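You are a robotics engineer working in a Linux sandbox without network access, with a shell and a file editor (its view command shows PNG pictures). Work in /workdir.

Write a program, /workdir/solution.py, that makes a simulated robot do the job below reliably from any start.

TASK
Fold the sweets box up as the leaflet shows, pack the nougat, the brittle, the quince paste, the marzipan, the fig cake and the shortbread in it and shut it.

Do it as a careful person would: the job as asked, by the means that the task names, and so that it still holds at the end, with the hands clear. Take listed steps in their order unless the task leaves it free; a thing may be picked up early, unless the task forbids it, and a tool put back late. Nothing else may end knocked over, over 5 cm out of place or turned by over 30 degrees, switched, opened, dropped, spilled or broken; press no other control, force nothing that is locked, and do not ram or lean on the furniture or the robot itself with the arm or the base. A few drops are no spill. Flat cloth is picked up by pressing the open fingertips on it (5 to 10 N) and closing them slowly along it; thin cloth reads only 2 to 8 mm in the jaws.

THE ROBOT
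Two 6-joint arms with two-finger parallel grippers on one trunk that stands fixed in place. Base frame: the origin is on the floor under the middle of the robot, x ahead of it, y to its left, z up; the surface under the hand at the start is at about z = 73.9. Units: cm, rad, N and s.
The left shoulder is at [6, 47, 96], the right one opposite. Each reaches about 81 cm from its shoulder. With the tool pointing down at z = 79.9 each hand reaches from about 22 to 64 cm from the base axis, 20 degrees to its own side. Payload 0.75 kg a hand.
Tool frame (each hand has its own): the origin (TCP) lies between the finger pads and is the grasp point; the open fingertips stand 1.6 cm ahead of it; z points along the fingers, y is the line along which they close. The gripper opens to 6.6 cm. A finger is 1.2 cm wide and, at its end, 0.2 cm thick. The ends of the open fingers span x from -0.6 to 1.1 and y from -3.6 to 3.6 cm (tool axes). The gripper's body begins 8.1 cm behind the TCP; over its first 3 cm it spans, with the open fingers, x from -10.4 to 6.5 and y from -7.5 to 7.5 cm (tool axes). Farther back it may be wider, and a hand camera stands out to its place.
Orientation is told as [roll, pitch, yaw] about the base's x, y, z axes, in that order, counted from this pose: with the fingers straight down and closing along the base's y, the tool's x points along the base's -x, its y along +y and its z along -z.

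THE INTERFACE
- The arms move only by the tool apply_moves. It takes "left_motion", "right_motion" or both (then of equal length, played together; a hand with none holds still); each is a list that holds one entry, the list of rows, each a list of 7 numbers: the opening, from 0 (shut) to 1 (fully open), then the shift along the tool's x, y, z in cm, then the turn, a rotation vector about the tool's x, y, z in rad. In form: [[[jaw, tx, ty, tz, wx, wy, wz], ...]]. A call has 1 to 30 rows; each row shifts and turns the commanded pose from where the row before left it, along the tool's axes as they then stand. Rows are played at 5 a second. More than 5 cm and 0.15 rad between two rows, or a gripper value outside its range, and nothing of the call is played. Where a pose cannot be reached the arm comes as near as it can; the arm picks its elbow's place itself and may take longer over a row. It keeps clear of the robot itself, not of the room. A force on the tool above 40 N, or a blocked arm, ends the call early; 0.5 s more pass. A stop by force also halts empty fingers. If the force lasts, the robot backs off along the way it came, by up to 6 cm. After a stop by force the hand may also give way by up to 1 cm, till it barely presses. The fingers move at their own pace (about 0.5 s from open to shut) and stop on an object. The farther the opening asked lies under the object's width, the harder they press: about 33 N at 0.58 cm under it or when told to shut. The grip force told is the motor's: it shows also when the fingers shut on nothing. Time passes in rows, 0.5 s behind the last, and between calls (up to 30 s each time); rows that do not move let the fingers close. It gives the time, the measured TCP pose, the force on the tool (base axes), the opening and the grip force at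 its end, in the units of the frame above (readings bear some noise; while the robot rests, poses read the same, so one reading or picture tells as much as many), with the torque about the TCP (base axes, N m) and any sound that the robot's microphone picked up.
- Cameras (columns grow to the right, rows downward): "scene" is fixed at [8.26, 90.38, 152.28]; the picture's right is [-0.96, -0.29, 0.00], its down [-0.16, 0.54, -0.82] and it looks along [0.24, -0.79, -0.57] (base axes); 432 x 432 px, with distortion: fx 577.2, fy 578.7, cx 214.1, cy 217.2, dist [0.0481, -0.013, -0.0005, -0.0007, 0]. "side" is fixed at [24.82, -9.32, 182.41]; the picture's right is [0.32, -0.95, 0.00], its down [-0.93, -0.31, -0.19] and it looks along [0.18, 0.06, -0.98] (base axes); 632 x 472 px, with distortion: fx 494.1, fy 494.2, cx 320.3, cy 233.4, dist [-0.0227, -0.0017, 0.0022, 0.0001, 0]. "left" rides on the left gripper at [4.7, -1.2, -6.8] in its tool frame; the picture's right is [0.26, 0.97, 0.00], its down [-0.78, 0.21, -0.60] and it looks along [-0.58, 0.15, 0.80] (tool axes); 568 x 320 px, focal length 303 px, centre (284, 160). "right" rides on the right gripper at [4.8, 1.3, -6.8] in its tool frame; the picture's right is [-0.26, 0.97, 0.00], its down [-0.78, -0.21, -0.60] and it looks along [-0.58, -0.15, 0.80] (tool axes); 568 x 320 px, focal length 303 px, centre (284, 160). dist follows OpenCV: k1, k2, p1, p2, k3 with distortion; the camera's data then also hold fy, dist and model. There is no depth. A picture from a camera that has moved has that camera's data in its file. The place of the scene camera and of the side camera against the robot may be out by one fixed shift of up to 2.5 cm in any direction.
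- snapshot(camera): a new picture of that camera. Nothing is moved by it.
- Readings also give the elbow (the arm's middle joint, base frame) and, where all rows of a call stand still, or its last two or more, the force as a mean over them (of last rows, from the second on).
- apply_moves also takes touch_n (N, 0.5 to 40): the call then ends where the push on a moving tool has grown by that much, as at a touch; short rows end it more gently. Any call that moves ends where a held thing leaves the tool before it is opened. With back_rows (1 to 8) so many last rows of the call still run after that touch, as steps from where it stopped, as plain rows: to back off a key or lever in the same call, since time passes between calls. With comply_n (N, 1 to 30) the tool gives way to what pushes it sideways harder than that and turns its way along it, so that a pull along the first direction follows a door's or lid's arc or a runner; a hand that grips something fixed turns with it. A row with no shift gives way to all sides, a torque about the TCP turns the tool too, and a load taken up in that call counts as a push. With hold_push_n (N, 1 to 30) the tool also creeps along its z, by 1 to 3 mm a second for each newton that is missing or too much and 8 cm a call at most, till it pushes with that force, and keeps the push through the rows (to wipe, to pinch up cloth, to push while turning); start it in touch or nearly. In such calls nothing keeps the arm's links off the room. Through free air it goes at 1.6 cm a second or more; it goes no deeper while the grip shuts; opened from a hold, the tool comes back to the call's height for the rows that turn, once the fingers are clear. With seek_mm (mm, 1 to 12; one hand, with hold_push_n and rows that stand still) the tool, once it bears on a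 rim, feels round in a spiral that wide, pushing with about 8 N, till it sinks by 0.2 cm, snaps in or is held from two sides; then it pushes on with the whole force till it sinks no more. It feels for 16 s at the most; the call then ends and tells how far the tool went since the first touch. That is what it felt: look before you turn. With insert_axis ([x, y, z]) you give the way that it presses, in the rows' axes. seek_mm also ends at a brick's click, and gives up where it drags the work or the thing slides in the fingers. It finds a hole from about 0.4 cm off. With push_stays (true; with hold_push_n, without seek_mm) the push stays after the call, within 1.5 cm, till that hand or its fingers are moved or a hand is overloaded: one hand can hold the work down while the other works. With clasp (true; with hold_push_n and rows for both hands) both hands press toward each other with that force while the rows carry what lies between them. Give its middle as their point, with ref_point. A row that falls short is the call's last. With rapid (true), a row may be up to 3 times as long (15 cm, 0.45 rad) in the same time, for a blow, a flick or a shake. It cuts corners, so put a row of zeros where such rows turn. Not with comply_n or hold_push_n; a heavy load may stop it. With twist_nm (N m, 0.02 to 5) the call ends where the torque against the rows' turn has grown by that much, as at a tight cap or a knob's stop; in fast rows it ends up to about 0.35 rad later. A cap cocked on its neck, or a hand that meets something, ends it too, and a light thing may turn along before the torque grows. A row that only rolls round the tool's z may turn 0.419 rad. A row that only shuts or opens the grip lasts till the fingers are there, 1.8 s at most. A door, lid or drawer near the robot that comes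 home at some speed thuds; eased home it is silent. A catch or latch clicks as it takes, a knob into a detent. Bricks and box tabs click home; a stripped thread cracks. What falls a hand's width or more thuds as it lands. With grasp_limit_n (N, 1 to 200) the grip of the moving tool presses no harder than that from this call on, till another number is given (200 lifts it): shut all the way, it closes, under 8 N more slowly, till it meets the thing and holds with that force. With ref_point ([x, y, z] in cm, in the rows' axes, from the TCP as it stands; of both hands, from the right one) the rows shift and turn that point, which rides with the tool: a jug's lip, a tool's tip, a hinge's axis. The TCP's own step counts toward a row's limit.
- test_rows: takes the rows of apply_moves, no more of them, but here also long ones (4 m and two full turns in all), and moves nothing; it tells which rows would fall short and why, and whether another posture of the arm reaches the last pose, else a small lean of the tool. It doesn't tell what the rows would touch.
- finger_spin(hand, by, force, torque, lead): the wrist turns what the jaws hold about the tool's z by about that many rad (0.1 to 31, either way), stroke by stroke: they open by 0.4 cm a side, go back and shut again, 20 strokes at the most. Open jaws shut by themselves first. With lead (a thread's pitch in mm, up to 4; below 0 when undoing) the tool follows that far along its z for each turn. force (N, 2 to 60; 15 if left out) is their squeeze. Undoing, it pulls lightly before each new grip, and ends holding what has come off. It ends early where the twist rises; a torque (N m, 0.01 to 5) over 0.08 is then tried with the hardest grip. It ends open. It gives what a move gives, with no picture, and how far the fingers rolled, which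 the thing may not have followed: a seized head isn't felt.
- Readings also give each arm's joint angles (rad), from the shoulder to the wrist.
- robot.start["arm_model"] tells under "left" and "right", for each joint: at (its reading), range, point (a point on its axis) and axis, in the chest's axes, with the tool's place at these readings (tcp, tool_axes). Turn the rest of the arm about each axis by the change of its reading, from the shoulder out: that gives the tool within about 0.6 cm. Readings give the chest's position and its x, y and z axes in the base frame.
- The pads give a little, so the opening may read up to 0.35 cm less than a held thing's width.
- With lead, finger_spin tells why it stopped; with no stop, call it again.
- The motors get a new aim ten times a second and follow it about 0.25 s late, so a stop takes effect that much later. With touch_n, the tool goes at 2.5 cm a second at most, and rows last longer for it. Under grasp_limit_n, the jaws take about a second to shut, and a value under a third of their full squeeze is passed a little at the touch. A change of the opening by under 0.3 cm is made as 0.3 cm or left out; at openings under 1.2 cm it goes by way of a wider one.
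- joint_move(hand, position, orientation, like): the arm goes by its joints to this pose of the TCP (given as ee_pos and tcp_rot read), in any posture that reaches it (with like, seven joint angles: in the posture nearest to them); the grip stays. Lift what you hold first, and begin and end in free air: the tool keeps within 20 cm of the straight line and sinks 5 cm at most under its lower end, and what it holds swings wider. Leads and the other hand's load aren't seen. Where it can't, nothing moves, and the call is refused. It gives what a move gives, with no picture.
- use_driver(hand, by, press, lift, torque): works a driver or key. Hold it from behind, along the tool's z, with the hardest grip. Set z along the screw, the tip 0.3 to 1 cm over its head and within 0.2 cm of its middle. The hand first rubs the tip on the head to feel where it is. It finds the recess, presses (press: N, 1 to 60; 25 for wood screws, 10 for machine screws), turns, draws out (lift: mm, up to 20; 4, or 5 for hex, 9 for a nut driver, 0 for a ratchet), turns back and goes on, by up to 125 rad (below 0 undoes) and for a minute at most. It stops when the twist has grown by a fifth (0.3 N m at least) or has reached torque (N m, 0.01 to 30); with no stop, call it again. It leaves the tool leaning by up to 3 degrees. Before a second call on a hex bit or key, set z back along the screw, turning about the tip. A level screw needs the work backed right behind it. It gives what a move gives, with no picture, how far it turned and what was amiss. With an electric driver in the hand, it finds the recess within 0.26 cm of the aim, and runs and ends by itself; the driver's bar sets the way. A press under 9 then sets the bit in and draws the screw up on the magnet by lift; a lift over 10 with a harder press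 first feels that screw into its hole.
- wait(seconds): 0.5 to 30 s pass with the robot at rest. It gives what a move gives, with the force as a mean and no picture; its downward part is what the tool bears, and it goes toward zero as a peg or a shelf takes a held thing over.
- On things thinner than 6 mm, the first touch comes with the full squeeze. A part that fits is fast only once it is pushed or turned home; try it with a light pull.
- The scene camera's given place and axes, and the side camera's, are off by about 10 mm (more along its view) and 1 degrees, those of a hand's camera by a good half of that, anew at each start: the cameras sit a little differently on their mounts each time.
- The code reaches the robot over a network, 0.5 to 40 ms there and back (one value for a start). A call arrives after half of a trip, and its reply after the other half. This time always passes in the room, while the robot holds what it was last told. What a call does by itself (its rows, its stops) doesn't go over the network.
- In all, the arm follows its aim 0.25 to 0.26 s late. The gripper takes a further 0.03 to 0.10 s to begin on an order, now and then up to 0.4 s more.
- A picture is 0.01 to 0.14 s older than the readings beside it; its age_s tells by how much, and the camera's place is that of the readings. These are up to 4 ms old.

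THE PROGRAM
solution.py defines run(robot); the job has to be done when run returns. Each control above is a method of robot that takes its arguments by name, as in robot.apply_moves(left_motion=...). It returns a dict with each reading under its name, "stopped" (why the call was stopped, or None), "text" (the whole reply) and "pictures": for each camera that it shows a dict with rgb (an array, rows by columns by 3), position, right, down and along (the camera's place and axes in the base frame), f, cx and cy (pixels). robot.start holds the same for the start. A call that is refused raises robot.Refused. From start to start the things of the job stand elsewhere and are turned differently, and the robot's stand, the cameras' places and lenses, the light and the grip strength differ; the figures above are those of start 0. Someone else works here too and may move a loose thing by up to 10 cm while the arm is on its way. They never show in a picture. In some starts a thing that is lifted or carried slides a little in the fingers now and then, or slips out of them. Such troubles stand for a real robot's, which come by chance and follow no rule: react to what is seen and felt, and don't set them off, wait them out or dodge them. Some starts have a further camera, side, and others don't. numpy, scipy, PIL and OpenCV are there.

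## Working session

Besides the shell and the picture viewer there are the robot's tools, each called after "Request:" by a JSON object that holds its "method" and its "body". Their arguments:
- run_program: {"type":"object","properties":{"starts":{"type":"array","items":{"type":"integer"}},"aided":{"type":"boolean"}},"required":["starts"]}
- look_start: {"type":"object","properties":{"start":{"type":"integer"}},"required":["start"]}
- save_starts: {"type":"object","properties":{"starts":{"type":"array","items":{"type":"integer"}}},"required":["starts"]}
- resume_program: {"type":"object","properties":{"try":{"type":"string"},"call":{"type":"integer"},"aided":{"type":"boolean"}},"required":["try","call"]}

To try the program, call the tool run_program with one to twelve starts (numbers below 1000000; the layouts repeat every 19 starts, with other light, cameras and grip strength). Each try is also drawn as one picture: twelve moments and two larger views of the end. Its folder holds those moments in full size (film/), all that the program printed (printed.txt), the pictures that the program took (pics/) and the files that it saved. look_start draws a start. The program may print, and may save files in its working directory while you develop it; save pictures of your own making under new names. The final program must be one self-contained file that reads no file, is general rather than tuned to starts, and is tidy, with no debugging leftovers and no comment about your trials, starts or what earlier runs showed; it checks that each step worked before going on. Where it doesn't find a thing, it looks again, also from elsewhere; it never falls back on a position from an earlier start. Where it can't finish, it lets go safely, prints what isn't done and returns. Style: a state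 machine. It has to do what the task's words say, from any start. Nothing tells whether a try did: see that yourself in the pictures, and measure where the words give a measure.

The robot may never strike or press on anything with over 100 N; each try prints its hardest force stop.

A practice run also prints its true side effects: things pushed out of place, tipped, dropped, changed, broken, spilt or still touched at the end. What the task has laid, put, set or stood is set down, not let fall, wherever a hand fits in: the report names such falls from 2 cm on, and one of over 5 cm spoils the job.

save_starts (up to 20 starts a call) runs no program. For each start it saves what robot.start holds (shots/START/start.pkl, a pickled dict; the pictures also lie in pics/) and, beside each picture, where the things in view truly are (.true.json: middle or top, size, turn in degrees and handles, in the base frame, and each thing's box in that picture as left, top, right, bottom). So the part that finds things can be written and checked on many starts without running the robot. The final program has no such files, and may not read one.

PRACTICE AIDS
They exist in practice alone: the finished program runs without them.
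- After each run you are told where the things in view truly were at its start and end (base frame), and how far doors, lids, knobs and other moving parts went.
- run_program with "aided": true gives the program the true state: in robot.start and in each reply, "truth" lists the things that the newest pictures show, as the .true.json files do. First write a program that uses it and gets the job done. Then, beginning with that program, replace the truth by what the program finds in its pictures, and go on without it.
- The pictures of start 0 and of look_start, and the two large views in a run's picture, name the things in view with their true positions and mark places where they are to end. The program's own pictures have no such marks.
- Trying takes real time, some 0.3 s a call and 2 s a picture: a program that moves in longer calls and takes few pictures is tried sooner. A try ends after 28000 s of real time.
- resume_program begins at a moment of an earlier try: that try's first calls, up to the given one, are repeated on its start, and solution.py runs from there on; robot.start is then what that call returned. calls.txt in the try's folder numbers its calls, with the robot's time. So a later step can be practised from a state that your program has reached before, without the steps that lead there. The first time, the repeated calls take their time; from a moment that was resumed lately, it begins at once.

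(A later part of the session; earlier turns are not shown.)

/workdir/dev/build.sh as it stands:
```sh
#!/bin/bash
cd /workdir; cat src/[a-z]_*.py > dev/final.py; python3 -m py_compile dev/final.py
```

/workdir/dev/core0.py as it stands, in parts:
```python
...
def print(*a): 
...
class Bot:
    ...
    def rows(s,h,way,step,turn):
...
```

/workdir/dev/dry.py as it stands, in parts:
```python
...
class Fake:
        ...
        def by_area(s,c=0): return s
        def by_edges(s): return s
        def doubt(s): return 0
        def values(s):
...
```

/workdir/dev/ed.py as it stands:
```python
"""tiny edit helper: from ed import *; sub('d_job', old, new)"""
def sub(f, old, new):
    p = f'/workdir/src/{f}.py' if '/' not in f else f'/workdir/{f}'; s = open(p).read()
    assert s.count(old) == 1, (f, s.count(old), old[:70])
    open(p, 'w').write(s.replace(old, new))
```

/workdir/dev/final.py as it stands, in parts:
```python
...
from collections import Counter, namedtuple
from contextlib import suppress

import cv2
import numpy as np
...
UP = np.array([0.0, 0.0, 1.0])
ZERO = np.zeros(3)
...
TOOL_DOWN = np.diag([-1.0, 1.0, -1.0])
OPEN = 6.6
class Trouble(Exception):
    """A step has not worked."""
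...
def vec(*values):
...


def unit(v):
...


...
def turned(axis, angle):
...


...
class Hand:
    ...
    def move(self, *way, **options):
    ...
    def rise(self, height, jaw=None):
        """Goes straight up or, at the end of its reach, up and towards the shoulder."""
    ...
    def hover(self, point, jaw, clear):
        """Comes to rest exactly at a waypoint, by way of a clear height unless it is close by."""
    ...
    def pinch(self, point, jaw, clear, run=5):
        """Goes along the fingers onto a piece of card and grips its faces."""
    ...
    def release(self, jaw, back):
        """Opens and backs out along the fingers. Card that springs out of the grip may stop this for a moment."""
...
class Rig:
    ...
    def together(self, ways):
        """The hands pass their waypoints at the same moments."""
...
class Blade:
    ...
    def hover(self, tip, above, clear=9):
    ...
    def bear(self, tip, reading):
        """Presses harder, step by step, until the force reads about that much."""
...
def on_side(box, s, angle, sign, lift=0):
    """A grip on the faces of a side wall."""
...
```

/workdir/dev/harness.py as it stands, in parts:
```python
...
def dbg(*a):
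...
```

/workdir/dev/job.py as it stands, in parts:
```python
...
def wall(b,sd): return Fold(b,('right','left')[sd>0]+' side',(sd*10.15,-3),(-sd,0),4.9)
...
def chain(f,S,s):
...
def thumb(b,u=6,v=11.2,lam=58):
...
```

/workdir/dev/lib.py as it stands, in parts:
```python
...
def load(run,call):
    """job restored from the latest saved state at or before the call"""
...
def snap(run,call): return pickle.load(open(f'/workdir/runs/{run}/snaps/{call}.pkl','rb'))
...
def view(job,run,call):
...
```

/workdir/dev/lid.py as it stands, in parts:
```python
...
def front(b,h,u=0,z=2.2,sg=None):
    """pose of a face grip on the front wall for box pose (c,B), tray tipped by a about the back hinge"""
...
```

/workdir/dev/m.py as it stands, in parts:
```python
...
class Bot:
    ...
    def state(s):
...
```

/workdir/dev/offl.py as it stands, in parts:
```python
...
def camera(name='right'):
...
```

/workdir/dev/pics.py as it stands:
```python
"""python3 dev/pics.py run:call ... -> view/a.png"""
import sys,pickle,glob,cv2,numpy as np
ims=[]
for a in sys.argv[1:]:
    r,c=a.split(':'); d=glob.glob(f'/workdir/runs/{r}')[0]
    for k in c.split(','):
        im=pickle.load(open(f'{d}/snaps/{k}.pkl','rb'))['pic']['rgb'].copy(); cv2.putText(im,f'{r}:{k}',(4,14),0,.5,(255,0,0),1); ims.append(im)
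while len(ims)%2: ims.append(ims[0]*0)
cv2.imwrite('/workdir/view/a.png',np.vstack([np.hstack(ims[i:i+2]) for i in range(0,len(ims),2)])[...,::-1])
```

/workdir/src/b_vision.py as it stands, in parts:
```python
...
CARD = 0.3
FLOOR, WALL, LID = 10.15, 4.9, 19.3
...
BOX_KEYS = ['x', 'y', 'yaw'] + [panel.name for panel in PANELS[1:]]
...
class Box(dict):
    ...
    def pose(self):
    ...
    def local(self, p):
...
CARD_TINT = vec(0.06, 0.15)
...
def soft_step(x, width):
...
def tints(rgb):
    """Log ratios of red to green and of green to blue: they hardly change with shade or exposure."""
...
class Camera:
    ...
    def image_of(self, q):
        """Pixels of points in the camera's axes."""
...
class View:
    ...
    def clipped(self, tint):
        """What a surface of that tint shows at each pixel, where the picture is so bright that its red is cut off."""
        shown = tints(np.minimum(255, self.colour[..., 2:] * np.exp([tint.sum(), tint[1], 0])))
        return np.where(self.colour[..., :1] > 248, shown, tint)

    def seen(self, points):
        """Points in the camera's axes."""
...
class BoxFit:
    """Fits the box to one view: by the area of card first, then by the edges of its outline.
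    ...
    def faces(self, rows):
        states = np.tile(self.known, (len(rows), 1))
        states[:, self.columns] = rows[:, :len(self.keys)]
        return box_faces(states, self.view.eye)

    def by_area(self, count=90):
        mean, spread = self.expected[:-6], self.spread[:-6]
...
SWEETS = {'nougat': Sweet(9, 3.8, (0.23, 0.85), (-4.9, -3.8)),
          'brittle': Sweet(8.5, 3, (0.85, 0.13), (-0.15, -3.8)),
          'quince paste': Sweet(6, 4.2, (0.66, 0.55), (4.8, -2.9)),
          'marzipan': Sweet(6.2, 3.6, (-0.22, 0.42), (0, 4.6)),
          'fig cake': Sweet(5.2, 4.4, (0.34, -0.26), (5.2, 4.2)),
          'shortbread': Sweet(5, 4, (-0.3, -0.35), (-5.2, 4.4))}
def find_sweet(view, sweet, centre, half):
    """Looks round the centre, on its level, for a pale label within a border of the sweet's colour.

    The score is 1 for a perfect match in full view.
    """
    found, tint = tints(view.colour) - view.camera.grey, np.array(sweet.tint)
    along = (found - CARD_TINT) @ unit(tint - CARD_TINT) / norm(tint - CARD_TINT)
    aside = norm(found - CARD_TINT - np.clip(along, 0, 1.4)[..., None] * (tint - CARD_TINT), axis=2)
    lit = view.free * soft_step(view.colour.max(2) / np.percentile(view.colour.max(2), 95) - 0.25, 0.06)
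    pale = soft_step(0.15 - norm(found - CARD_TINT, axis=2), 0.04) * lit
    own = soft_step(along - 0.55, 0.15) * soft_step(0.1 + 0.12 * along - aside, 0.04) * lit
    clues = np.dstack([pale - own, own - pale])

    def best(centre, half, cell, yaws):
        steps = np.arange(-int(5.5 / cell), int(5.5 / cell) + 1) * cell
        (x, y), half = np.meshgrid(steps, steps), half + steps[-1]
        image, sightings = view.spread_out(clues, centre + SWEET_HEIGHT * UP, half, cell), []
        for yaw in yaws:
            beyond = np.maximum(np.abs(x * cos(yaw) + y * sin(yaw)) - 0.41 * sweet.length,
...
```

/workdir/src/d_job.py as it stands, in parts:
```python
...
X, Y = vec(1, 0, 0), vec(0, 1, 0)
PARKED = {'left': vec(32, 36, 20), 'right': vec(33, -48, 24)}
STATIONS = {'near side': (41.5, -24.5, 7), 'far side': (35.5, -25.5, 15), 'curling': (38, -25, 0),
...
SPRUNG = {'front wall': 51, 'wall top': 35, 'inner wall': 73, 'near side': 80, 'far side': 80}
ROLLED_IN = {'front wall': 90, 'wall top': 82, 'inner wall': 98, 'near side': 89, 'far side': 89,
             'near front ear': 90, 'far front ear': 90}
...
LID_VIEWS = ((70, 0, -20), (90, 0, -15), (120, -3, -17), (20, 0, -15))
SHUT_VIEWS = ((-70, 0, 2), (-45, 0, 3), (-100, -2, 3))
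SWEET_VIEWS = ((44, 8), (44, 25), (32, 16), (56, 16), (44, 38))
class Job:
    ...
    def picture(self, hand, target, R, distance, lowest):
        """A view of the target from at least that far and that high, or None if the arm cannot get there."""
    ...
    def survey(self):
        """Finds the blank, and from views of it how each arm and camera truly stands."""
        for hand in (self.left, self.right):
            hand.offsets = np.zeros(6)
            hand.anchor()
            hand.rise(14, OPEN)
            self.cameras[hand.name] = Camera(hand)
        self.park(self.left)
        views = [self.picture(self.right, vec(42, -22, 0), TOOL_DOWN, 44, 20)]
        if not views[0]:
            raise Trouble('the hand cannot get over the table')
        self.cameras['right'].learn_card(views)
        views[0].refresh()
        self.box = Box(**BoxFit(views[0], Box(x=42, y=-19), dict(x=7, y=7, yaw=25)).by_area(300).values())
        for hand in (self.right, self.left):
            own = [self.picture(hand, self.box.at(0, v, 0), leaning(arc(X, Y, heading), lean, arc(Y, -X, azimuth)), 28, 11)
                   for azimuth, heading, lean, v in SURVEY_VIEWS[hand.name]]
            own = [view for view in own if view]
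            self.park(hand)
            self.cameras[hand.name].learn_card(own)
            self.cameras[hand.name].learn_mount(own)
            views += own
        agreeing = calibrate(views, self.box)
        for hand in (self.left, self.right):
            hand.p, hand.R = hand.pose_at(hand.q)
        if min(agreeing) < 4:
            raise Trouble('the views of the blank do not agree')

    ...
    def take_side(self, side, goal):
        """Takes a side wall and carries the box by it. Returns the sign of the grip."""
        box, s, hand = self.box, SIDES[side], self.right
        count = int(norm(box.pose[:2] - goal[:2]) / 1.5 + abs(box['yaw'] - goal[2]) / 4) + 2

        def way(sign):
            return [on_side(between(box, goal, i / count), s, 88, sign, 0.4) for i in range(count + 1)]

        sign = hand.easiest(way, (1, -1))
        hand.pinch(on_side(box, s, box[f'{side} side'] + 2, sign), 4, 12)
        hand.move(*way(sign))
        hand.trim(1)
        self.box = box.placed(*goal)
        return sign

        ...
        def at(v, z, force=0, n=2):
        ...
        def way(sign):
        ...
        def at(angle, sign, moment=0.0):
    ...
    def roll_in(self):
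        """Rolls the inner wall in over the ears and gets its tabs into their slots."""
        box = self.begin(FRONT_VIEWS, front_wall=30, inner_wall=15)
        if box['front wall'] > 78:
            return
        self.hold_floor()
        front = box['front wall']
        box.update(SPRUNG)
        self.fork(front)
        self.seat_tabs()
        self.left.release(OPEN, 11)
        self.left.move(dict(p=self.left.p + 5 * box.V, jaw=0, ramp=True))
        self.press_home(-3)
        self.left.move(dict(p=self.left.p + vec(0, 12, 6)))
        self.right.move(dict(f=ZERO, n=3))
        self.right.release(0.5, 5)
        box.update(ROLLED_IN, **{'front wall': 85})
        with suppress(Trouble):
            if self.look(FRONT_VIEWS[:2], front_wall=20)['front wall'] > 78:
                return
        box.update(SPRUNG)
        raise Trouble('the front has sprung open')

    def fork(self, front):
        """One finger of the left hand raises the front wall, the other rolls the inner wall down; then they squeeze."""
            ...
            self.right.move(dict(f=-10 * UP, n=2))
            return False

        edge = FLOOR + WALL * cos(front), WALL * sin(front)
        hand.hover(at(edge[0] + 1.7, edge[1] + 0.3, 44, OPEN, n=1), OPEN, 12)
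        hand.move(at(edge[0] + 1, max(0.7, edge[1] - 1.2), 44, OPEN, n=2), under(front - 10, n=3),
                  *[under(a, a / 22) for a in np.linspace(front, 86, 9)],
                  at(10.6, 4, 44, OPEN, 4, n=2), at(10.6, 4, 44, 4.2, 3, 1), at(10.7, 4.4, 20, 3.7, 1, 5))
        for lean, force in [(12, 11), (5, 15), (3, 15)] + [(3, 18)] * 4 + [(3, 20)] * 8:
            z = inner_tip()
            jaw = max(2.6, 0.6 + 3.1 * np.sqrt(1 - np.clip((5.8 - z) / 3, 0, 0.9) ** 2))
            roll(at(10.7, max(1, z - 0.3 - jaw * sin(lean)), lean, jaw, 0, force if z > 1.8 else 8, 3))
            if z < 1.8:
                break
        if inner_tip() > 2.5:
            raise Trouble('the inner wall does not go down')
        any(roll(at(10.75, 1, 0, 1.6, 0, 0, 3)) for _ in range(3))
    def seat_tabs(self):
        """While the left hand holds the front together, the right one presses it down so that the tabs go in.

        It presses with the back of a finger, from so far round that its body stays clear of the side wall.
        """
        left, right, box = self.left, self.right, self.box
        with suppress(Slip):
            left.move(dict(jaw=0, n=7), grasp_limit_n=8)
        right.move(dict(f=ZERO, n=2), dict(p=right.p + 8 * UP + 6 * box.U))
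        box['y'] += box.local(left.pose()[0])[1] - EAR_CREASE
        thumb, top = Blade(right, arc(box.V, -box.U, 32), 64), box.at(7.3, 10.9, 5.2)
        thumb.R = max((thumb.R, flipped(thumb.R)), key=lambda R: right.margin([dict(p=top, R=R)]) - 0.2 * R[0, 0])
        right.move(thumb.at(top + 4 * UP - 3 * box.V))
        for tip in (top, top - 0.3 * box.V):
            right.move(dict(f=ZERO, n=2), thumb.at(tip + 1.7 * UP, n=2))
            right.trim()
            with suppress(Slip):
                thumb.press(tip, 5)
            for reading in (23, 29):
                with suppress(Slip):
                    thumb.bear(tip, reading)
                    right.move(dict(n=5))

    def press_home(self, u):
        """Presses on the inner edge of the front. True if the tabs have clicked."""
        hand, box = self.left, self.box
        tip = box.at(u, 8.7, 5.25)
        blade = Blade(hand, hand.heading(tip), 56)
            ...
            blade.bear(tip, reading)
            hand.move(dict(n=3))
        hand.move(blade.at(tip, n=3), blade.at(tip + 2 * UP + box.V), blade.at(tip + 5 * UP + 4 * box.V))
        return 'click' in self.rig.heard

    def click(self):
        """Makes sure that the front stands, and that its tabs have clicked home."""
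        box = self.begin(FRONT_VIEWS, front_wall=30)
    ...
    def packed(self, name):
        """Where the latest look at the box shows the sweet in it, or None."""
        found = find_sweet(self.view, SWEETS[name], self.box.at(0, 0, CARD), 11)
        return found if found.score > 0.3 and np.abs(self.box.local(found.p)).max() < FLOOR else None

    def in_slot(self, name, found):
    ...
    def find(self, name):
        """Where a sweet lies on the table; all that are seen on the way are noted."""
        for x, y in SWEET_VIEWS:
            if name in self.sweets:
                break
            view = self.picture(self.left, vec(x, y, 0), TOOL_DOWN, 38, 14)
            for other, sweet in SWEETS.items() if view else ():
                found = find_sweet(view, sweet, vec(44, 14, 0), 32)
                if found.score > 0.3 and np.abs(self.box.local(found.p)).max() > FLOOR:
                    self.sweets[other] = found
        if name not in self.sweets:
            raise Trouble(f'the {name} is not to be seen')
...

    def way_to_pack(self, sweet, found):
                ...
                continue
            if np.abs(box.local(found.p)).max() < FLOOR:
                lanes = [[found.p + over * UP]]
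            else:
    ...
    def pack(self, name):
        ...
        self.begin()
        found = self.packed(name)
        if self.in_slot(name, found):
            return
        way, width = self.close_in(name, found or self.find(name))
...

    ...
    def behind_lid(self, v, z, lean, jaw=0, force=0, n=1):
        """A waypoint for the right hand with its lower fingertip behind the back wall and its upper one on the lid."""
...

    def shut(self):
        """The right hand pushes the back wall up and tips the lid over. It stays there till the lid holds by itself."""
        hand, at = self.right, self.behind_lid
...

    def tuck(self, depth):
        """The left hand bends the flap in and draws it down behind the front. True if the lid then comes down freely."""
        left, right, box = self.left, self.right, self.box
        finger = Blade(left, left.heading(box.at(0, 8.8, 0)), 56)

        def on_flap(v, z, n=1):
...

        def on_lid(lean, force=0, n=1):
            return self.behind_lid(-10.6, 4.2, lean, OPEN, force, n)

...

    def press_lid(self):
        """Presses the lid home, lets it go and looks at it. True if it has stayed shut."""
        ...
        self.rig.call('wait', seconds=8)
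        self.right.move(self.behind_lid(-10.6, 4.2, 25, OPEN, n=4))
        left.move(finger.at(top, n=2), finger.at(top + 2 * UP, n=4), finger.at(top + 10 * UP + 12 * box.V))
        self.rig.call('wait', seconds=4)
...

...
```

```bash
cd /workdir; ls runs/112_start1014/film runs/112_start1014/snaps | tr '\n' ' ' | tail -c 900; python3 dev/pics.py 112_start1014:420,424,432,434; awk '$1>=424 && $1<=432' runs/112_start1014/calls.txt | cut -c1-200; grep -n "^4[0-9][0-9] \|^47[0-9] " runs/112_start1019/calls.txt | sed -n '73,79p' | cut -c1-100
```

```text
runs/112_start1014/film: 00_0s.png 01_46s.png 02_89s.png 03_150s.png 04_239s.png 05_378s.png 06_501s.png 07_520s.png 08_575s.png 09_596s.png 10_615s.png 11_702s.png  runs/112_start1014/snaps: 1.pkl 107.pkl 109.pkl 11.pkl 111.pkl 113.pkl 121.pkl 13.pkl 133.pkl 135.pkl 137.pkl 150.pkl 156.pkl 17.pkl 173.pkl 186.pkl 19.pkl 199.pkl 2.pkl 201.pkl 209.pkl 21.pkl 221.pkl 23.pkl 234.pkl 246.pkl 25.pkl 27.pkl 273.pkl 287.pkl 31.pkl 311.pkl 318.pkl 321.pkl 324.pkl 328.pkl 331.pkl 334.pkl 342.pkl 344.pkl 349.pkl 357.pkl 359.pkl 365.pkl 384.pkl 391.pkl 394.pkl 397.pkl 402.pkl 405.pkl 408.pkl 416.pkl 420.pkl 424.pkl 432.pkl 434.pkl 440.pkl 442.pkl 444.pkl 446.pkl 451.pkl 453.pkl 455.pkl 457.pkl 462.pkl 464.pkl 466.pkl 468.pkl 47.pkl 473.pkl 475.pkl 477.pkl 479.pkl 484.pkl 486.pkl 488.pkl 490.pkl 5.pkl 62.pkl 69.pkl 7.pkl 84.pkl 9.pkl 95.pkl 424 618.2 s snapshot
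425 619.4 s apply_moves
426 621.1 s apply_moves
427 622.8 s apply_moves
428 623.9 s apply_moves
429 626.5 s apply_moves
430 628.3 s apply_moves
431 630.4 s joint_move
432 630.4 s snapshot
472:472 660.0 s apply_moves
473:473 661.6 s apply_moves
474:474 662.7 s apply_moves
475:475 664.5 s apply_moves
476:476 666.2 s apply_moves
477:477 668.2 s joint_move
478:478 668.3 s snapshotTraceback (most recent call last):
  File "/workdir/dev/pics.py", line 9, in <module>
    cv2.imwrite('/workdir/view/a.png',np.vstack([np.hstack(ims[i:i+2]) for i in range(0,len(ims),2)])[...,::-1])
                                      ~~~~~~~~~^^^^^^^^^^^^^^^^^^^^^^^^^^^^^^^^^^^^^^^^^^^^^^^^^^^^^^
    return _nx.concatenate(arrs, 0, dtype=dtype, casting=casting)
           ~~~~~~~~~~~~~~~^^^^^^^^^^^^^^^^^^^^^^^^^^^^^^^^^^^^^^^
ValueError: all the input array dimensions except for the concatenation axis must match exactly, but along dimension 1, the array at index 0 has size 864 and the array at index 1 has size 1136
```

View /workdir/runs/112_start1014/film.png

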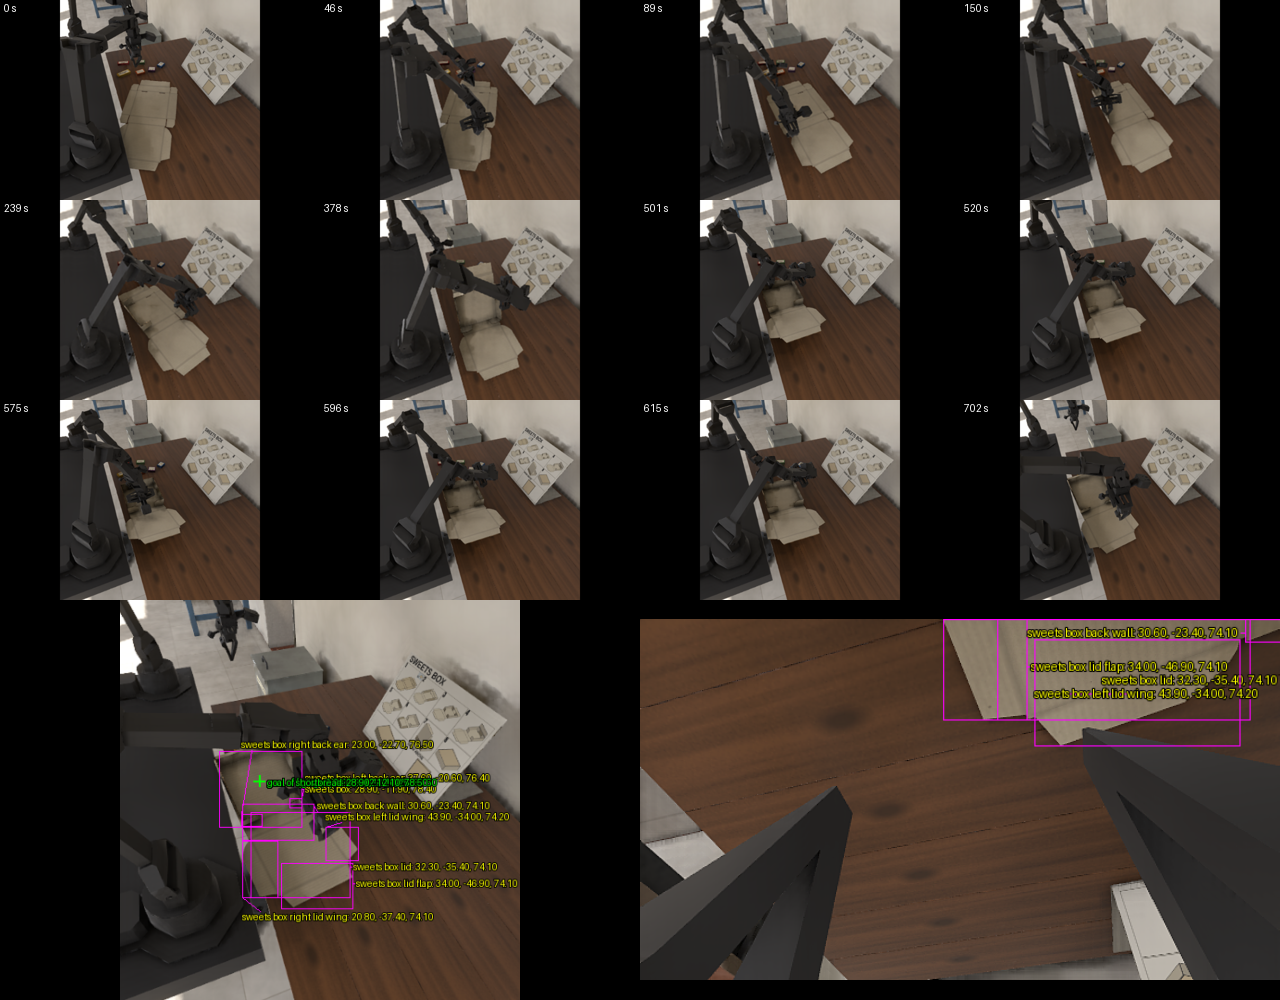

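```bash
cd /workdir/dev; python3 - <<'E'
from ed import *
# ---- vision: clipping in general
sub('b_vision','''        """What a surface of that tint shows at each pixel, where the picture is so bright that its red is cut off."""
        shown = tints(np.minimum(255, self.colour[..., 2:] * np.exp([tint.sum(), tint[1], 0])))
        return np.where(self.colour[..., :1] > 248, shown, tint)
''','''        """How a surface of that tint would show at each pixel, given that the brightest channels may be cut off."""
        shares = np.exp([tint.sum(), tint[1], 0])
        shown = tints(np.minimum(255, self.colour[..., [shares.argmin()]] * shares / shares.min()))
        return np.where(self.colour.max(2, keepdims=True) > 248, shown, tint)
''')
sub('b_vision','''    found, tint = tints(view.colour) - view.camera.grey, np.array(sweet.tint)
    along = (found - CARD_TINT) @ unit(tint - CARD_TINT) / norm(tint - CARD_TINT)
    aside = norm(found - CARD_TINT - np.clip(along, 0, 1.4)[..., None] * (tint - CARD_TINT), axis=2)
    lit = view.free * soft_step(view.colour.max(2) / np.percentile(view.colour.max(2), 95) - 0.25, 0.06)
    pale = soft_step(0.15 - norm(found - CARD_TINT, axis=2), 0.04) * lit
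''','''    label_tint = view.clipped(view.camera.grey + CARD_TINT)
    found, wanted = tints(view.colour) - label_tint, view.clipped(view.camera.grey + sweet.tint) - label_tint
    along = (found * wanted).sum(2) / np.maximum((wanted ** 2).sum(2), 0.04)
    aside = norm(found - np.clip(along, 0, 1.4)[..., None] * wanted, axis=2)
    lit = view.free * soft_step(view.colour.max(2) / np.percentile(view.colour.max(2), 95) - 0.25, 0.06)
    pale = soft_step(0.15 - norm(found, axis=2), 0.04) * lit
''')
sub('b_vision','''        states[:, self.columns] = rows[:, :len(self.keys)]
''','''        states[:, self.columns] = rows[:, :len(self.keys)]
        back, lid = BOX_KEYS.index('back wall'), BOX_KEYS.index('lid')
        states[:, lid] = np.minimum(states[:, lid], 182 - states[:, back])
''')
E
./build.sh
cat > t4.py <<'E'
from lib import *
import re,before_113 as B
from multiprocessing import Pool
def do(a):
    run,gain=a; L=open(f'/workdir/runs/{run}/dbg.txt').read().splitlines(); seen=set(); out=[]
    for l in L:
        m=re.match(r'\s+sweet (\d+) ',l)
        if not m or m.group(1) in seen or not glob.glob(f'/workdir/runs/{run}/snaps/{m.group(1)}.pkl'): continue
        n=int(m.group(1)); seen.add(m.group(1)); 
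        if len(seen)>12 and '1019' not in run or len(seen)>16: break
        job=load(run,n); v,T=view(job,run,n)
        if gain!=1: v.colour=cv2.GaussianBlur(np.minimum(255,snap(run,n)['pic']['rgb']*np.float32(gain)),(0,0),.9)
        for name,s in SWEETS.items():
            if name not in T: continue
            c=np.r_[T[name]['centre'][:2],0]; px=v.camera.image_of(v.seen(c+1.85*UP))
            if not(25<px[0]<540 and 25<px[1]<295) or v.free[int(px[1])-12:int(px[1])+12,int(px[0])-12:int(px[0])+12].min()<1: continue
            r=[M.find_sweet(v,s,c,9) for M in (B,F)]
            out.append((v.camera.hand.name[0],name,*[f.score*(1 if norm((f.p-c)[:2])<2 else -1) for f in r]))
    txt=f'{run} x{gain}'
    for cam in 'lr':
        for name in SWEETS:
            o=np.array([x[2:] for x in out if x[:2]==(cam,name)])
            if len(o): txt+=f' | {cam} {name[:4]} {np.median(o[:,0]):.2f}>{np.median(o[:,1]):.2f}'
    return txt
if __name__=='__main__':
    cv2.setNumThreads(1)
    with Pool(2) as p:
        for t in p.imap(do,[('112_start1019',1),('112_start1016',1),('112_start1007',1),('112_start1016',1.7),('112_start1007',2)]): print(t,flush=True)
E
time OMP_NUM_THREADS=1 OPENBLAS_NUM_THREADS=1 python3 t4.py
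```

```text
112_start1019 x1 | l noug 0.82>0.82 | l brit 0.74>0.74 | l quin 0.75>0.75 | l marz 0.63>0.63 | l fig  0.46>0.46 | l shor 0.52>0.52 | r noug 0.69>0.72 | r brit 0.31>0.37 | r quin 0.27>0.30 | r fig  -0.10>0.24
112_start1016 x1 | l noug 0.76>0.76 | l brit 0.79>0.79 | l quin 0.87>0.87 | l marz 0.84>0.84 | l fig  0.53>0.53 | l shor 0.71>0.71 | r noug 0.82>0.82 | r brit 0.64>0.64 | r quin 0.48>0.48 | r fig  0.31>0.31
112_start1007 x1 | l noug 0.80>0.80 | l brit 0.71>0.71 | l quin 0.85>0.85 | l marz 0.33>0.33 | l fig  0.67>0.67 | l shor 0.27>0.27 | r noug 0.80>0.80 | r brit 0.43>0.43 | r quin 0.42>0.42 | r marz 0.26>0.26 | r fig  0.25>0.25 | r shor 0.31>0.31
112_start1016 x1.7 | l noug 0.33>0.70 | l brit 0.39>0.72 | l quin 0.34>0.77 | l marz 0.38>0.71 | l fig  0.29>0.55 | l shor 0.25>0.63 | r noug 0.84>0.84 | r brit 0.62>0.65 | r quin 0.38>0.41 | r fig  0.26>0.42
112_start1007 x2 | l noug 0.54>0.79 | l brit 0.66>0.73 | l quin 0.37>0.76 | l marz -0.01>0.30 | l fig  0.21>0.70 | l shor -0.17>0.23 | r noug 0.82>0.82 | r brit 0.40>0.44 | r quin 0.36>0.39 | r marz 0.33>0.38 | r fig  0.21>0.42 | r shor 0.33>0.40
real	0m18.245s
user	0m30.351s
sys	0m0.508s
```

```bash
cd /workdir; grep -h "sweet" runs/112_start1007/dbg.txt | awk '{$1="";print}' | cut -c1-90 | head -60; cd dev; cat > t5.py <<'E'
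from lib import *
import re
for run in ('112_start1007','112_start1016'):
    L=open(f'/workdir/runs/{run}/dbg.txt').read().splitlines()
    for a,l in zip(L,L[2:]):
        pass
    ns=[int(re.match(r'\s+sweet (\d+) ',l).group(1)) for l,nx in zip(L,L[2:]) if re.match(r'\s+sweet ',l) and 'close_in.hover' in nx]
    for n in ns:
        job=load(run,n); v,T=view(job,run,n); name=job.state[1]; c=np.r_[T[name]['centre'][:2],0]
        print(run,n,name,*[f'{k[:4]} {find_sweet(v,s,c,2).score:.2f}' for k,s in SWEETS.items()])
E
python3 t5.py
```

```text
 500 nougat [ 21.7 -23.7 0.3] 93 s-0.01 err [ -7.5 -26.6] -77 tilt 0
 503 nougat [29.5 2.8 0. ] 170 s0.31 err [ 0.3 -0.1] 0 tilt 0
 503 brittle [28.3 17.7 0. ] 22 s0.50 err [ 0.7 -0.2] 0 tilt 0
 503 quince paste [34.2 9.3 0. ] 2 s0.84 err [ 0.5 -0.3] 0 tilt 0
 503 marzipan [55.2 5.4 0. ] 10 s0.47 err [ 0.4 -0.4] 0 tilt 0
 503 fig cake [42.3 7.2 0. ] 11 s0.68 err [ 0.4 -0.3] -1 tilt 0
 503 shortbread [58.8 13. 0. ] 14 s0.51 err [ 0.4 -0.4] -2 tilt 0
 505 nougat [29.4 2.7 0. ] 170 s0.88 err [ 0.2 -0.2] 0 tilt 0
 510 nougat [29.5 2.7 0. ] 170 s0.73 err [ 0.3 -0.2] 0 tilt 0
 519 nougat [ 28.8 -19.4 0.3] 102 s0.81 err [-0.2 -0.1] 0 tilt 0
 519 brittle [ 27.4 -25.4 0.3] 14 s0.01 err [ -0.2 -43.3] -8 tilt 0
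 522 brittle [28.2 17.8 0. ] 22 s0.82 err [ 0.6 -0.1] 0 tilt 0
 527 brittle [28.3 17.8 0. ] 22 s0.64 err [ 0.7 -0.1] 0 tilt 0
 536 brittle [ 33.3 -18. 0.3] 104 s0.59 err [-0.3 -0.2] 0 tilt 0
 536 quince paste [ 28.9 -20.6 0.3] 104 s0.09 err [ -4.8 -30.2] -78 tilt 0
 539 quince paste [34.2 9.3 0. ] 2 s0.91 err [ 0.5 -0.3] 0 tilt 0
 544 quince paste [34.4 9.3 0. ] 2 s0.70 err [ 0.7 -0.3] 0 tilt 0
 553 quince paste [ 37.9 -16. 0.3] 104 s0.74 err [-0.3 0. ] 0 tilt 0
 553 marzipan [ 33.2 -18.9 0.3] 107 s0.10 err [-21.6 -24.7] -82 tilt 0
 556 marzipan [55.3 5.6 0. ] 10 s0.82 err [ 0.5 -0.2] 0 tilt 0
 561 marzipan [55.4 5.6 0. ] 10 s0.79 err [ 0.6 -0.2] 0 tilt 0
 570 marzipan [31.2 -9.5 0.3] 102 s0.63 err [-0.2 0.1] -2 tilt 0
 570 fig cake [ 28.3 -17.8 0.3] 104 s0.07 err [-13.6 -25.4] -88 tilt 0
 573 fig cake [42.4 7.4 0. ] 11 s0.86 err [ 0.5 -0.2] -1 tilt 0
 577 fig cake [42.4 7.5 0. ] 11 s0.85 err [ 0.5 -0.1] -1 tilt 0
 586 fig cake [36.5 -8.9 0.3] 104 s0.44 err [-0.2 -0.1] 0 tilt 0
 586 shortbread [ 28.2 -17.9 0.3] 104 s0.09 err [-30.2 -31.3] 88 tilt 0
 589 shortbread [58.9 13.2 0. ] 16 s0.83 err [ 0.5 -0.2] 0 tilt 0
 593 shortbread [58.9 13.2 0. ] 16 s0.86 err [ 0.5 -0.2] 0 tilt 0
 602 shortbread [ 26.7 -11.2 0.3] 104 s0.47 err [-0.3 -0. ] 0 tilt 0
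112_start1007 505 nougat noug 0.88 brit -0.02 quin 0.11 marz 0.11 fig  0.08 shor 0.09
112_start1007 522 brittle noug 0.17 brit 0.82 quin 0.08 marz 0.10 fig  0.06 shor 0.07
112_start1007 539 quince paste noug 0.08 brit 0.01 quin 0.91 marz 0.06 fig  0.09 shor 0.03
112_start1007 556 marzipan noug 0.14 brit -0.01 quin 0.15 marz 0.83 fig  0.06 shor 0.08
112_start1007 573 fig cake noug 0.02 brit -0.01 quin 0.17 marz 0.01 fig  0.88 shor 0.10
112_start1007 589 shortbread noug 0.11 brit -0.01 quin 0.16 marz 0.13 fig  0.17 shor 0.83
112_start1016 477 nougat noug 0.87 brit -0.01 quin 0.11 marz 0.09 fig  0.07 shor 0.09
112_start1016 494 brittle noug 0.16 brit 0.87 quin 0.11 marz 0.10 fig  0.06 shor 0.07
112_start1016 511 quince paste noug 0.09 brit 0.03 quin 0.90 marz 0.07 fig  0.09 shor 0.08
112_start1016 527 marzipan noug 0.13 brit 0.01 quin 0.19 marz 0.88 fig  0.07 shor 0.06
112_start1016 544 fig cake noug 0.04 brit -0.00 quin 0.18 marz 0.02 fig  0.86 shor 0.16
112_start1016 561 shortbread noug 0.11 brit -0.00 quin 0.17 marz 0.15 fig  0.17 shor 0.81
```

```bash
cd /workdir/dev; python3 - <<'E'
from ed import *
sub('a_motion','from contextlib import suppress\n','from contextlib import suppress\nfrom itertools import chain\n')
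# survey
sub('d_job',"        if min(agreeing) < 4:\n","        if min(agreeing) < (3 if self.failures['survey',] else 4):\n")
# grip near the stand
sub('d_job',"        hand.pinch(on_side(box, s, box[f'{side} side'] + 2, sign), 4, 12)\n",
 "        hand.pinch(dict(way(sign)[0], p=on_side(box, s, box[f'{side} side'] + 2, sign)['p']), 4, 12)\n")
# roll in
sub('d_job','''        box.update(SPRUNG)
        self.fork(front)
''','''        box.update(SPRUNG)
        self.rig.heard = ''
        self.fork(front)
''')
sub('d_job','''        self.press_home(-3)
        self.left.move(dict(p=self.left.p + vec(0, 12, 6)))
        self.right.move(dict(f=ZERO, n=3))
        self.right.release(0.5, 5)
''','''        self.press_home(-3)
        self.right.move(dict(f=ZERO, n=3))
        self.right.release(0, 5)
        self.right.rise(14)
        self.leave_front()
        self.left.move(dict(p=self.left.p + vec(0, 12, 6)))
''')
sub('d_job',"[(3, 20)] * 8:","[(3, 20)] * 16:")
sub('d_job','''        for tip in (top, top - 0.3 * box.V):
            right.move''','''        for inwards, hardest in ((0, 29), (0.15, 30), (0, 32), (0.15, 33)):
            tip = top - inwards * box.V
            right.move''')
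sub('d_job','''            for reading in (23, 29):
                with suppress(Slip):
                    thumb.bear(tip, reading)
                    right.move(dict(n=5))
''','''            for reading in (23, hardest):
                with suppress(Slip):
                    thumb.bear(tip, reading)
                    right.move(dict(n=5))
                if self.clicked():
                    return

    def clicked(self):
        return 'click' in self.rig.heard
''')
sub('d_job','''        """Presses on the inner edge of the front. True if the tabs have clicked."""''','''        """The left hand presses on the inner edge of the front, and stays there."""''')
sub('d_job','''            hand.move(dict(n=3))
        hand.move(blade.at(tip, n=3), blade.at(tip + 2 * UP + box.V), blade.at(tip + 5 * UP + 4 * box.V))
        return 'click' in self.rig.heard
''','''            hand.move(dict(n=3))

    def leave_front(self):
        p, V = self.left.p, self.box.V
        self.left.move(dict(f=ZERO, n=3), dict(p=p + 2 * UP + V), dict(p=p + 5 * UP + 4 * V))
''')
sub('d_job','''            box.update(SPRUNG)
            self.rig.heard = ''
            return 'roll_in',
        if 'click' not in self.rig.heard:
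            if not any(self.press_home(u) for u in (-1, 2, -4)):
                raise Trouble('the tabs have not clicked')
            self.left.move(dict(p=self.left.p + vec(0, 12, 4)))
            self.view = None
        box.update(ROLLED_IN)
''','''            box.update(SPRUNG)
            return 'roll_in',
        for u in (-1, 2, -4):
            if not self.clicked():
                self.press_home(u)
                self.leave_front()
                self.left.move(dict(p=self.left.p + vec(0, 12, 4)))
                self.view = None
        if not self.clicked():
            raise Trouble('the tabs have not clicked')
        box.update(ROLLED_IN)
''')
# sweets
sub('d_job','''        """Where the latest look at the box shows the sweet in it, or None."""
        found = find_sweet(self.view, SWEETS[name], self.box.at(0, 0, CARD), 11)
        return found if found.score > 0.3 and np.abs(self.box.local(found.p)).max() < FLOOR else None
''','''        """Where the sweet lies in the box, or None. If the latest look does not show it, the left hand looks too."""
        box = self.box
        more = (self.picture(self.left, box.at(u, v, 0), turned(UP, box['yaw'] + azimuth) @ TOOL_DOWN, 32, 15)
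                for azimuth, u, v in LEFT_VIEWS)
        for view in filter(None, chain([self.view], more)):
            found = find_sweet(view, SWEETS[name], box.at(0, 0, CARD), 11)
            if found.score > 0.28 and self.in_box(found):
                return found
        return None

    def in_box(self, found):
        return np.abs(self.box.local(found.p)).max() < FLOOR
''')
sub('d_job','''        """Where a sweet lies on the table; all that are seen on the way are noted."""
        for x, y in SWEET_VIEWS:
            if name in self.sweets:
                break
''','''        """Where a sweet most likely lies on the table; all that are seen on the way are noted."""
        for x, y in SWEET_VIEWS:
            if name in self.sweets and self.sweets[name].score > 0.3:
                break
''')
sub('d_job','''                if found.score > 0.3 and np.abs(self.box.local(found.p)).max() > FLOOR:
                    self.sweets[other] = found
''','''                to_beat = min(0.3, self.sweets[other].score) if other in self.sweets else 0.15
                if found.score > to_beat and not self.in_box(found):
                    self.sweets[other] = found
''')
sub('d_job',"            if np.abs(box.local(found.p)).max() < FLOOR:\n","            if self.in_box(found):\n")
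sub('d_job','''        found = self.packed(name)
        if self.in_slot(name, found):
''','''        found = self.packed(name) if self.failures['pack', name] else None
        if self.in_slot(name, found):
''')
s=open('../src/d_job.py').read().replace('SHUT_VIEWS','LEFT_VIEWS'); open('../src/d_job.py','w').write(s)
# shutting
sub('d_job','''    def shut(self):
''','''    def fingertips(self):
        """The heights of the right hand's lower and upper fingertip."""
        p, R = self.right.pose()
        return p[2] + abs(R[2, 1]) * SPAN / 2 * vec(-1, 1)

    def on_lid(self, height, force=0, n=1):
        """A waypoint that brings the upper fingertip to that height, also if the lower one has ridden up the wall."""
        lean = np.degrees(np.arcsin((height - np.clip(self.fingertips()[0], 4.5, 5.4)) / SPAN))
        return self.behind_lid(-10.6, 4.2, lean, OPEN, force, n)

    def shut(self):
''')
sub('d_job',"PARKED = {","SPAN = OPEN + 0.34\nPARKED = {")
sub('d_job','''        """The left hand bends the flap in and draws it down behind the front. True if the lid then comes down freely."""
        left, right, box = self.left, self.right, self.box
''','''        """The left hand bends the flap in and draws it down behind the front. True if the lid then comes down.

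        It lets the flap go only once the lid is so low that the flap cannot spring out over the front.
        """
        left, right, box, on_lid = self.left, self.right, self.box, self.on_lid
''')
s=open('../src/d_job.py').read(); a=s.index("        def on_lid(lean, force=0, n=1):"); b=s.index("    def press_lid(self):")
s=s[:a]+'''        def lower_lid(height, force):
            for beyond in (0, 0.1, 0.25):
                right.move(on_lid(height - beyond, force, 4), touch_n=22)
                if self.fingertips()[1] < height + 0.4:
                    return
            raise Trouble('the lid does not come down')

        right.move(on_lid(7.3, n=3))
        left.hover(on_flap(12.4, 11.6), 0, 10)
        self.rig.together({left: [on_flap(9.7, 9.6, 4), on_flap(7.5 - depth, 7.9, 6), on_flap(7.9 - depth, 5.3, 7)],
                           right: [on_lid(7.3), on_lid(7.2, 2, 6), on_lid(6.65, 2, 7)]})
        try:
            lower_lid(5.95, 1)
            left.move(on_flap(11.5, 7.7, 4))
            lower_lid(5.5, 0)
            return True
        except Trouble:
            self.rig.together({left: [on_flap(13, 8.5, 6)], right: [on_lid(7.3, n=6)]})
            return False

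'''+s[b:]
open('../src/d_job.py','w').write(s)
sub('d_job',"        self.right.move(self.behind_lid(-10.6, 4.2, 25, OPEN, n=4))\n","        self.right.move(self.on_lid(7.4, n=4))\n")
E
./build.sh; cat > t6.py <<'E'
from lib import *
for run,ns in (('112_start1007',(637,639,645,647)),('112_start1016',(608,629,650,700,702,708,710))):
    for n in ns:
        job=load(run,n); v,T=view(job,run,n); box=job.box; b=T['sweets box']; box.update({'back wall': 88, 'lid': 84, 'flap': 88},x=b['centre'][0]+.3,y=b['centre'][1]-.3)
        f=BoxFit(v,box,{'x':.8,'y':.8,'yaw':2.5,'back wall':5,'lid':14}).by_area(70).by_edges()
        print(run,n,f'q{f.quality:.2f} d{f.doubt():.1f}',{k:round(x,1) for k,x in f.values().items()},[T.get(k,{}).get('now') for k in('back wall','lid')])
E
python3 t6.py; cat dry.py | head -30
```

```text
112_start1007 637 q0.64 d14.0 {'x': 33.5, 'y': -14.2, 'yaw': 13.6, 'back wall': 84.4, 'lid': 84.0} [87.8, 92.2]
112_start1007 639 q0.73 d1.1 {'x': 32.8, 'y': -14.4, 'yaw': 13.6, 'back wall': 86.7, 'lid': 92.9} [87.8, 92.2]
112_start1007 645 q0.73 d14.0 {'x': 33.5, 'y': -14.4, 'yaw': 13.6, 'back wall': 83.6, 'lid': 84.0} [None, 92.2]
112_start1007 647 q0.71 d1.0 {'x': 32.8, 'y': -14.3, 'yaw': 13.6, 'back wall': 85.3, 'lid': 94.2} [None, 92.2]
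112_start1016 608 q0.70 d1.1 {'x': 34.1, 'y': -15.5, 'yaw': 15.3, 'back wall': 87.6, 'lid': 71.7} [90.5, 66.7]
112_start1016 629 q0.71 d1.1 {'x': 35.4, 'y': -16.1, 'yaw': 16.2, 'back wall': 88.1, 'lid': 73.4} [91.0, 68.3]
112_start1016 650 q0.73 d1.0 {'x': 35.0, 'y': -16.0, 'yaw': 18.6, 'back wall': 83.7, 'lid': 77.0} [86.7, 74.4]
112_start1016 700 q0.60 d1.7 {'x': 35.7, 'y': -15.4, 'yaw': 20.0, 'back wall': 65.3, 'lid': 113.2} [87.6, 91.9]
112_start1016 702 q0.77 d1.3 {'x': 35.7, 'y': -16.5, 'yaw': 18.8, 'back wall': 79.5, 'lid': 97.8} [87.6, 91.9]
112_start1016 708 q0.59 d0.9 {'x': 35.9, 'y': -16.7, 'yaw': 19.9, 'back wall': 79.3, 'lid': 59.6} [None, 62.1]
112_start1016 710 q0.75 d1.3 {'x': 35.7, 'y': -16.8, 'yaw': 18.7, 'back wall': 76.9, 'lid': 69.4} [None, 62.1]
"""Kinematic dry run of dev/final.py: python3 dev/dry.py [starts] ; looks return the expected state plus a small error"""
import sys,pickle,json,time; sys.path.insert(0,'/workdir/dev')
import final
from final import *
np.set_printoptions(precision=2,suppress=True,linewidth=200,legacy='1.25')
class Fake:
    class Refused(Exception): pass
    def __init__(s,n):
        s.start=pickle.load(open(f'/workdir/shots/{n}/start.pkl','rb')); s.r=dict(s.start); s.calls=0; s.pics=0; s.width=.19
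        s.arm={h:Arm(s.start['arm_model'][h],s.start['chest position']) for h in('left','right')}; s.q={h:np.array(s.r[h+'_joint angles'])[JOINTS] for h in s.arm}
    def out(s):
        s.calls+=1
        for h,a in s.arm.items():
            p,R,_=a.forward(s.q[h]); s.r[h+'_ee_pos']=list(p+TABLE); s.r[h+'_tcp_rot']=list(Rotation.from_matrix(R@TOOL_DOWN).as_euler('xyz')); s.r[h+'_joint angles']=list(np.insert(s.q[h],2,0))
        return dict(s.r,stopped=None,text='heard: click')
    def apply_moves(s,left_motion=None,right_motion=None,**k):
        for h,mo in(('left',left_motion),('right',right_motion)):
            if not mo: continue
            assert 1<=len(mo[0])<=30; json.dumps(mo); p,R,_=s.arm[h].forward(s.q[h])
            for r in mo[0]: p=p+R@r[1:4]; R=R@spin(r[4:]); s.q[h],e=s.arm[h].inverse(p,R,s.q[h]); s.r[h+'_opening']=round(max(s.width,r[0]*6.6),2)
        s.r['time_s']+=.5+.2*len((left_motion or right_motion)[0]); return s.out()
    def joint_move(s,hand,position,orientation,like): s.q[hand]=np.array(like)[JOINTS]; s.r['time_s']+=2; return s.out()
    def wait(s,seconds): s.r['time_s']+=seconds; return s.out()
    def snapshot(s,camera): s.pics+=1; return s.out()
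def truth(n):
    T={}
    for c in('scene','side','left','right'):
        try: d=json.load(open(f'/workdir/shots/{n}/pics/000_{c}.true.json'))
        except FileNotFoundError: continue
        for t in (d['things'] if isinstance(d,dict) else d): T[t['name']]=t
```

```bash
cd /workdir/dev; python3 - <<'E'
from ed import *
sub('d_job','''                if self.fingertips()[1] < height + 0.4:
                    return
            raise Trouble('the lid does not come down')
''','''                if self.fingertips()[1] < height + 0.3:
                    break
            if self.fingertips()[1] > height + 0.75:
                raise Trouble('the lid does not come down')
''')
sub('d_job',"LEFT_VIEWS = ((-70, 0, 2), (-45, 0, 3), (-100, -2, 3))","LEFT_VIEWS = ((-45, 0, 3), (-70, 0, 2), (-100, -2, 3))")
sub('d_job',"{'back wall': 88, 'lid': 84, 'flap': 88}","{'back wall': 88, 'lid': 89, 'flap': 88}")
E
./build.sh; sed -i "s/'lid': 84/'lid': 89/" t6.py; python3 t6.py; sed -n 30,80p dry.py; python3 dry.py 16 0 12
```

```text
112_start1007 637 q0.70 d1.0 {'x': 33.4, 'y': -14.2, 'yaw': 13.6, 'back wall': 85.8, 'lid': 93.9} [87.8, 92.2]
112_start1007 639 q0.72 d1.1 {'x': 32.8, 'y': -14.4, 'yaw': 13.6, 'back wall': 86.4, 'lid': 93.2} [87.8, 92.2]
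112_start1007 645 q0.73 d0.9 {'x': 33.5, 'y': -14.3, 'yaw': 13.6, 'back wall': 83.5, 'lid': 98.1} [None, 92.2]
112_start1007 647 q0.71 d1.0 {'x': 32.8, 'y': -14.3, 'yaw': 13.6, 'back wall': 85.1, 'lid': 94.4} [None, 92.2]
112_start1016 608 q0.69 d1.1 {'x': 34.1, 'y': -15.5, 'yaw': 15.4, 'back wall': 87.5, 'lid': 71.7} [90.5, 66.7]
112_start1016 629 q0.71 d1.1 {'x': 35.4, 'y': -16.1, 'yaw': 16.2, 'back wall': 88.0, 'lid': 73.5} [91.0, 68.3]
112_start1016 650 q0.72 d1.0 {'x': 35.0, 'y': -16.0, 'yaw': 18.6, 'back wall': 84.0, 'lid': 76.7} [86.7, 74.4]
112_start1016 700 q0.63 d1.7 {'x': 35.7, 'y': -15.4, 'yaw': 20.3, 'back wall': 65.9, 'lid': 112.4} [87.6, 91.9]
112_start1016 702 q0.77 d1.3 {'x': 35.7, 'y': -16.5, 'yaw': 18.7, 'back wall': 79.4, 'lid': 97.8} [87.6, 91.9]
112_start1016 708 q0.59 d0.9 {'x': 35.9, 'y': -16.7, 'yaw': 19.9, 'back wall': 79.3, 'lid': 59.7} [None, 62.1]
112_start1016 710 q0.72 d1.3 {'x': 35.7, 'y': -16.8, 'yaw': 18.7, 'back wall': 76.8, 'lid': 69.4} [None, 62.1]
        for t in (d['things'] if isinstance(d,dict) else d): T[t['name']]=t
    return T
def dry(n,noise=1,verbose=False,psi=None):
    f=Fake(n); job=Job(f); T=truth(n); rnd=np.random.default_rng(n); b=T['sweets box']; P=[*b['centre'][:2],b['yaw']%360-180]
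    class Fit:
        quality=1
        def __init__(s,view,box,spreads): s.box=box; s.first=spreads['x']==7
        def by_area(s,c=0): return s
        def by_edges(s): return s
        def doubt(s): return 0
        def values(s):
            if s.first: return dict(zip(BOX_KEYS,P))
            st=job.states[job.index]; v={}
            if st[0] in('bring','crease') and getattr(job,'noised',None)!=tuple(s.box.pose): v=dict(zip(BOX_KEYS,s.box.pose+noise*rnd.uniform(-1,1,3)*[.8,.8,3])); job.noised=tuple(v.values())
            if st[0]=='raise_ear' and s.box[st[1]+' back ear']==40: v[st[1]+' back ear']=52
            if st[0]=='tip' and psi: v['back wall'],v['lid']=psi
            return v
    final.BoxFit=Fit; final.calibrate=lambda v,b:[5,5]; Camera.learn_card=Camera.learn_mount=lambda *a:None; View.__init__=View.refresh=lambda *a:None; Hand.trim=lambda *a:None
    def find(view,sw,c,half):
        nm=[k for k,v in SWEETS.items() if v is sw][0]; t=T[nm]
        if half==11: w=f.width; f.width=.19; return Sighting(job.box.at(*sw.slot,.3),0,float(w>1))
        return Sighting(vec(*t['centre'][:2],0),t['yaw'],1)
    final.find_sweet=find; g=Job.close_in
    def grasp(s,*a):
        R,w=g(s,*a); f.width=w; d=[round(np.degrees(np.arccos(-R[i]['R'][2,2]))) for i in(0,-1)]
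        if abs(d[0]-d[1])>7: print('  ',n,a[0],'leans',d)
        return R,w
    job.close_in=lambda *a:grasp(job,*a); final.print=lambda *a:print('  ',n,*a)
    while True:
        st=job.states[job.index]; t=f.r['time_s']; k=f.pics; c=time.process_time(); ok=job.step()
        if verbose: print(st,round(f.r['time_s']-t),'s',f.pics-k,'pics',round(time.process_time()-c,1),'cpu')
        if not ok: break
        if job.failures[st]: job.index=job.states.index(st)+1; job.failures.clear()
        if job.index>=len(job.states): break
    print(n,np.round(P),'sim',round(f.r['time_s']),'calls',f.calls,'pics',f.pics); return job
if __name__=='__main__':
    for n in map(int,sys.argv[1:]): dry(n,verbose=len(sys.argv)==2)
   16 nougat leans [27, 36]
   16 brittle leans [24, 42]
16 [ 38. -20.  26.] sim 819 calls 499 pics 65
   0 nougat leans [24, 33]
   0 marzipan leans [24, 12]
0 [ 50. -20.   0.] sim 817 calls 496 pics 65
   12 brittle leans [27, 39]
12 [ 35. -22. -12.] sim 820 calls 501 pics 66
```

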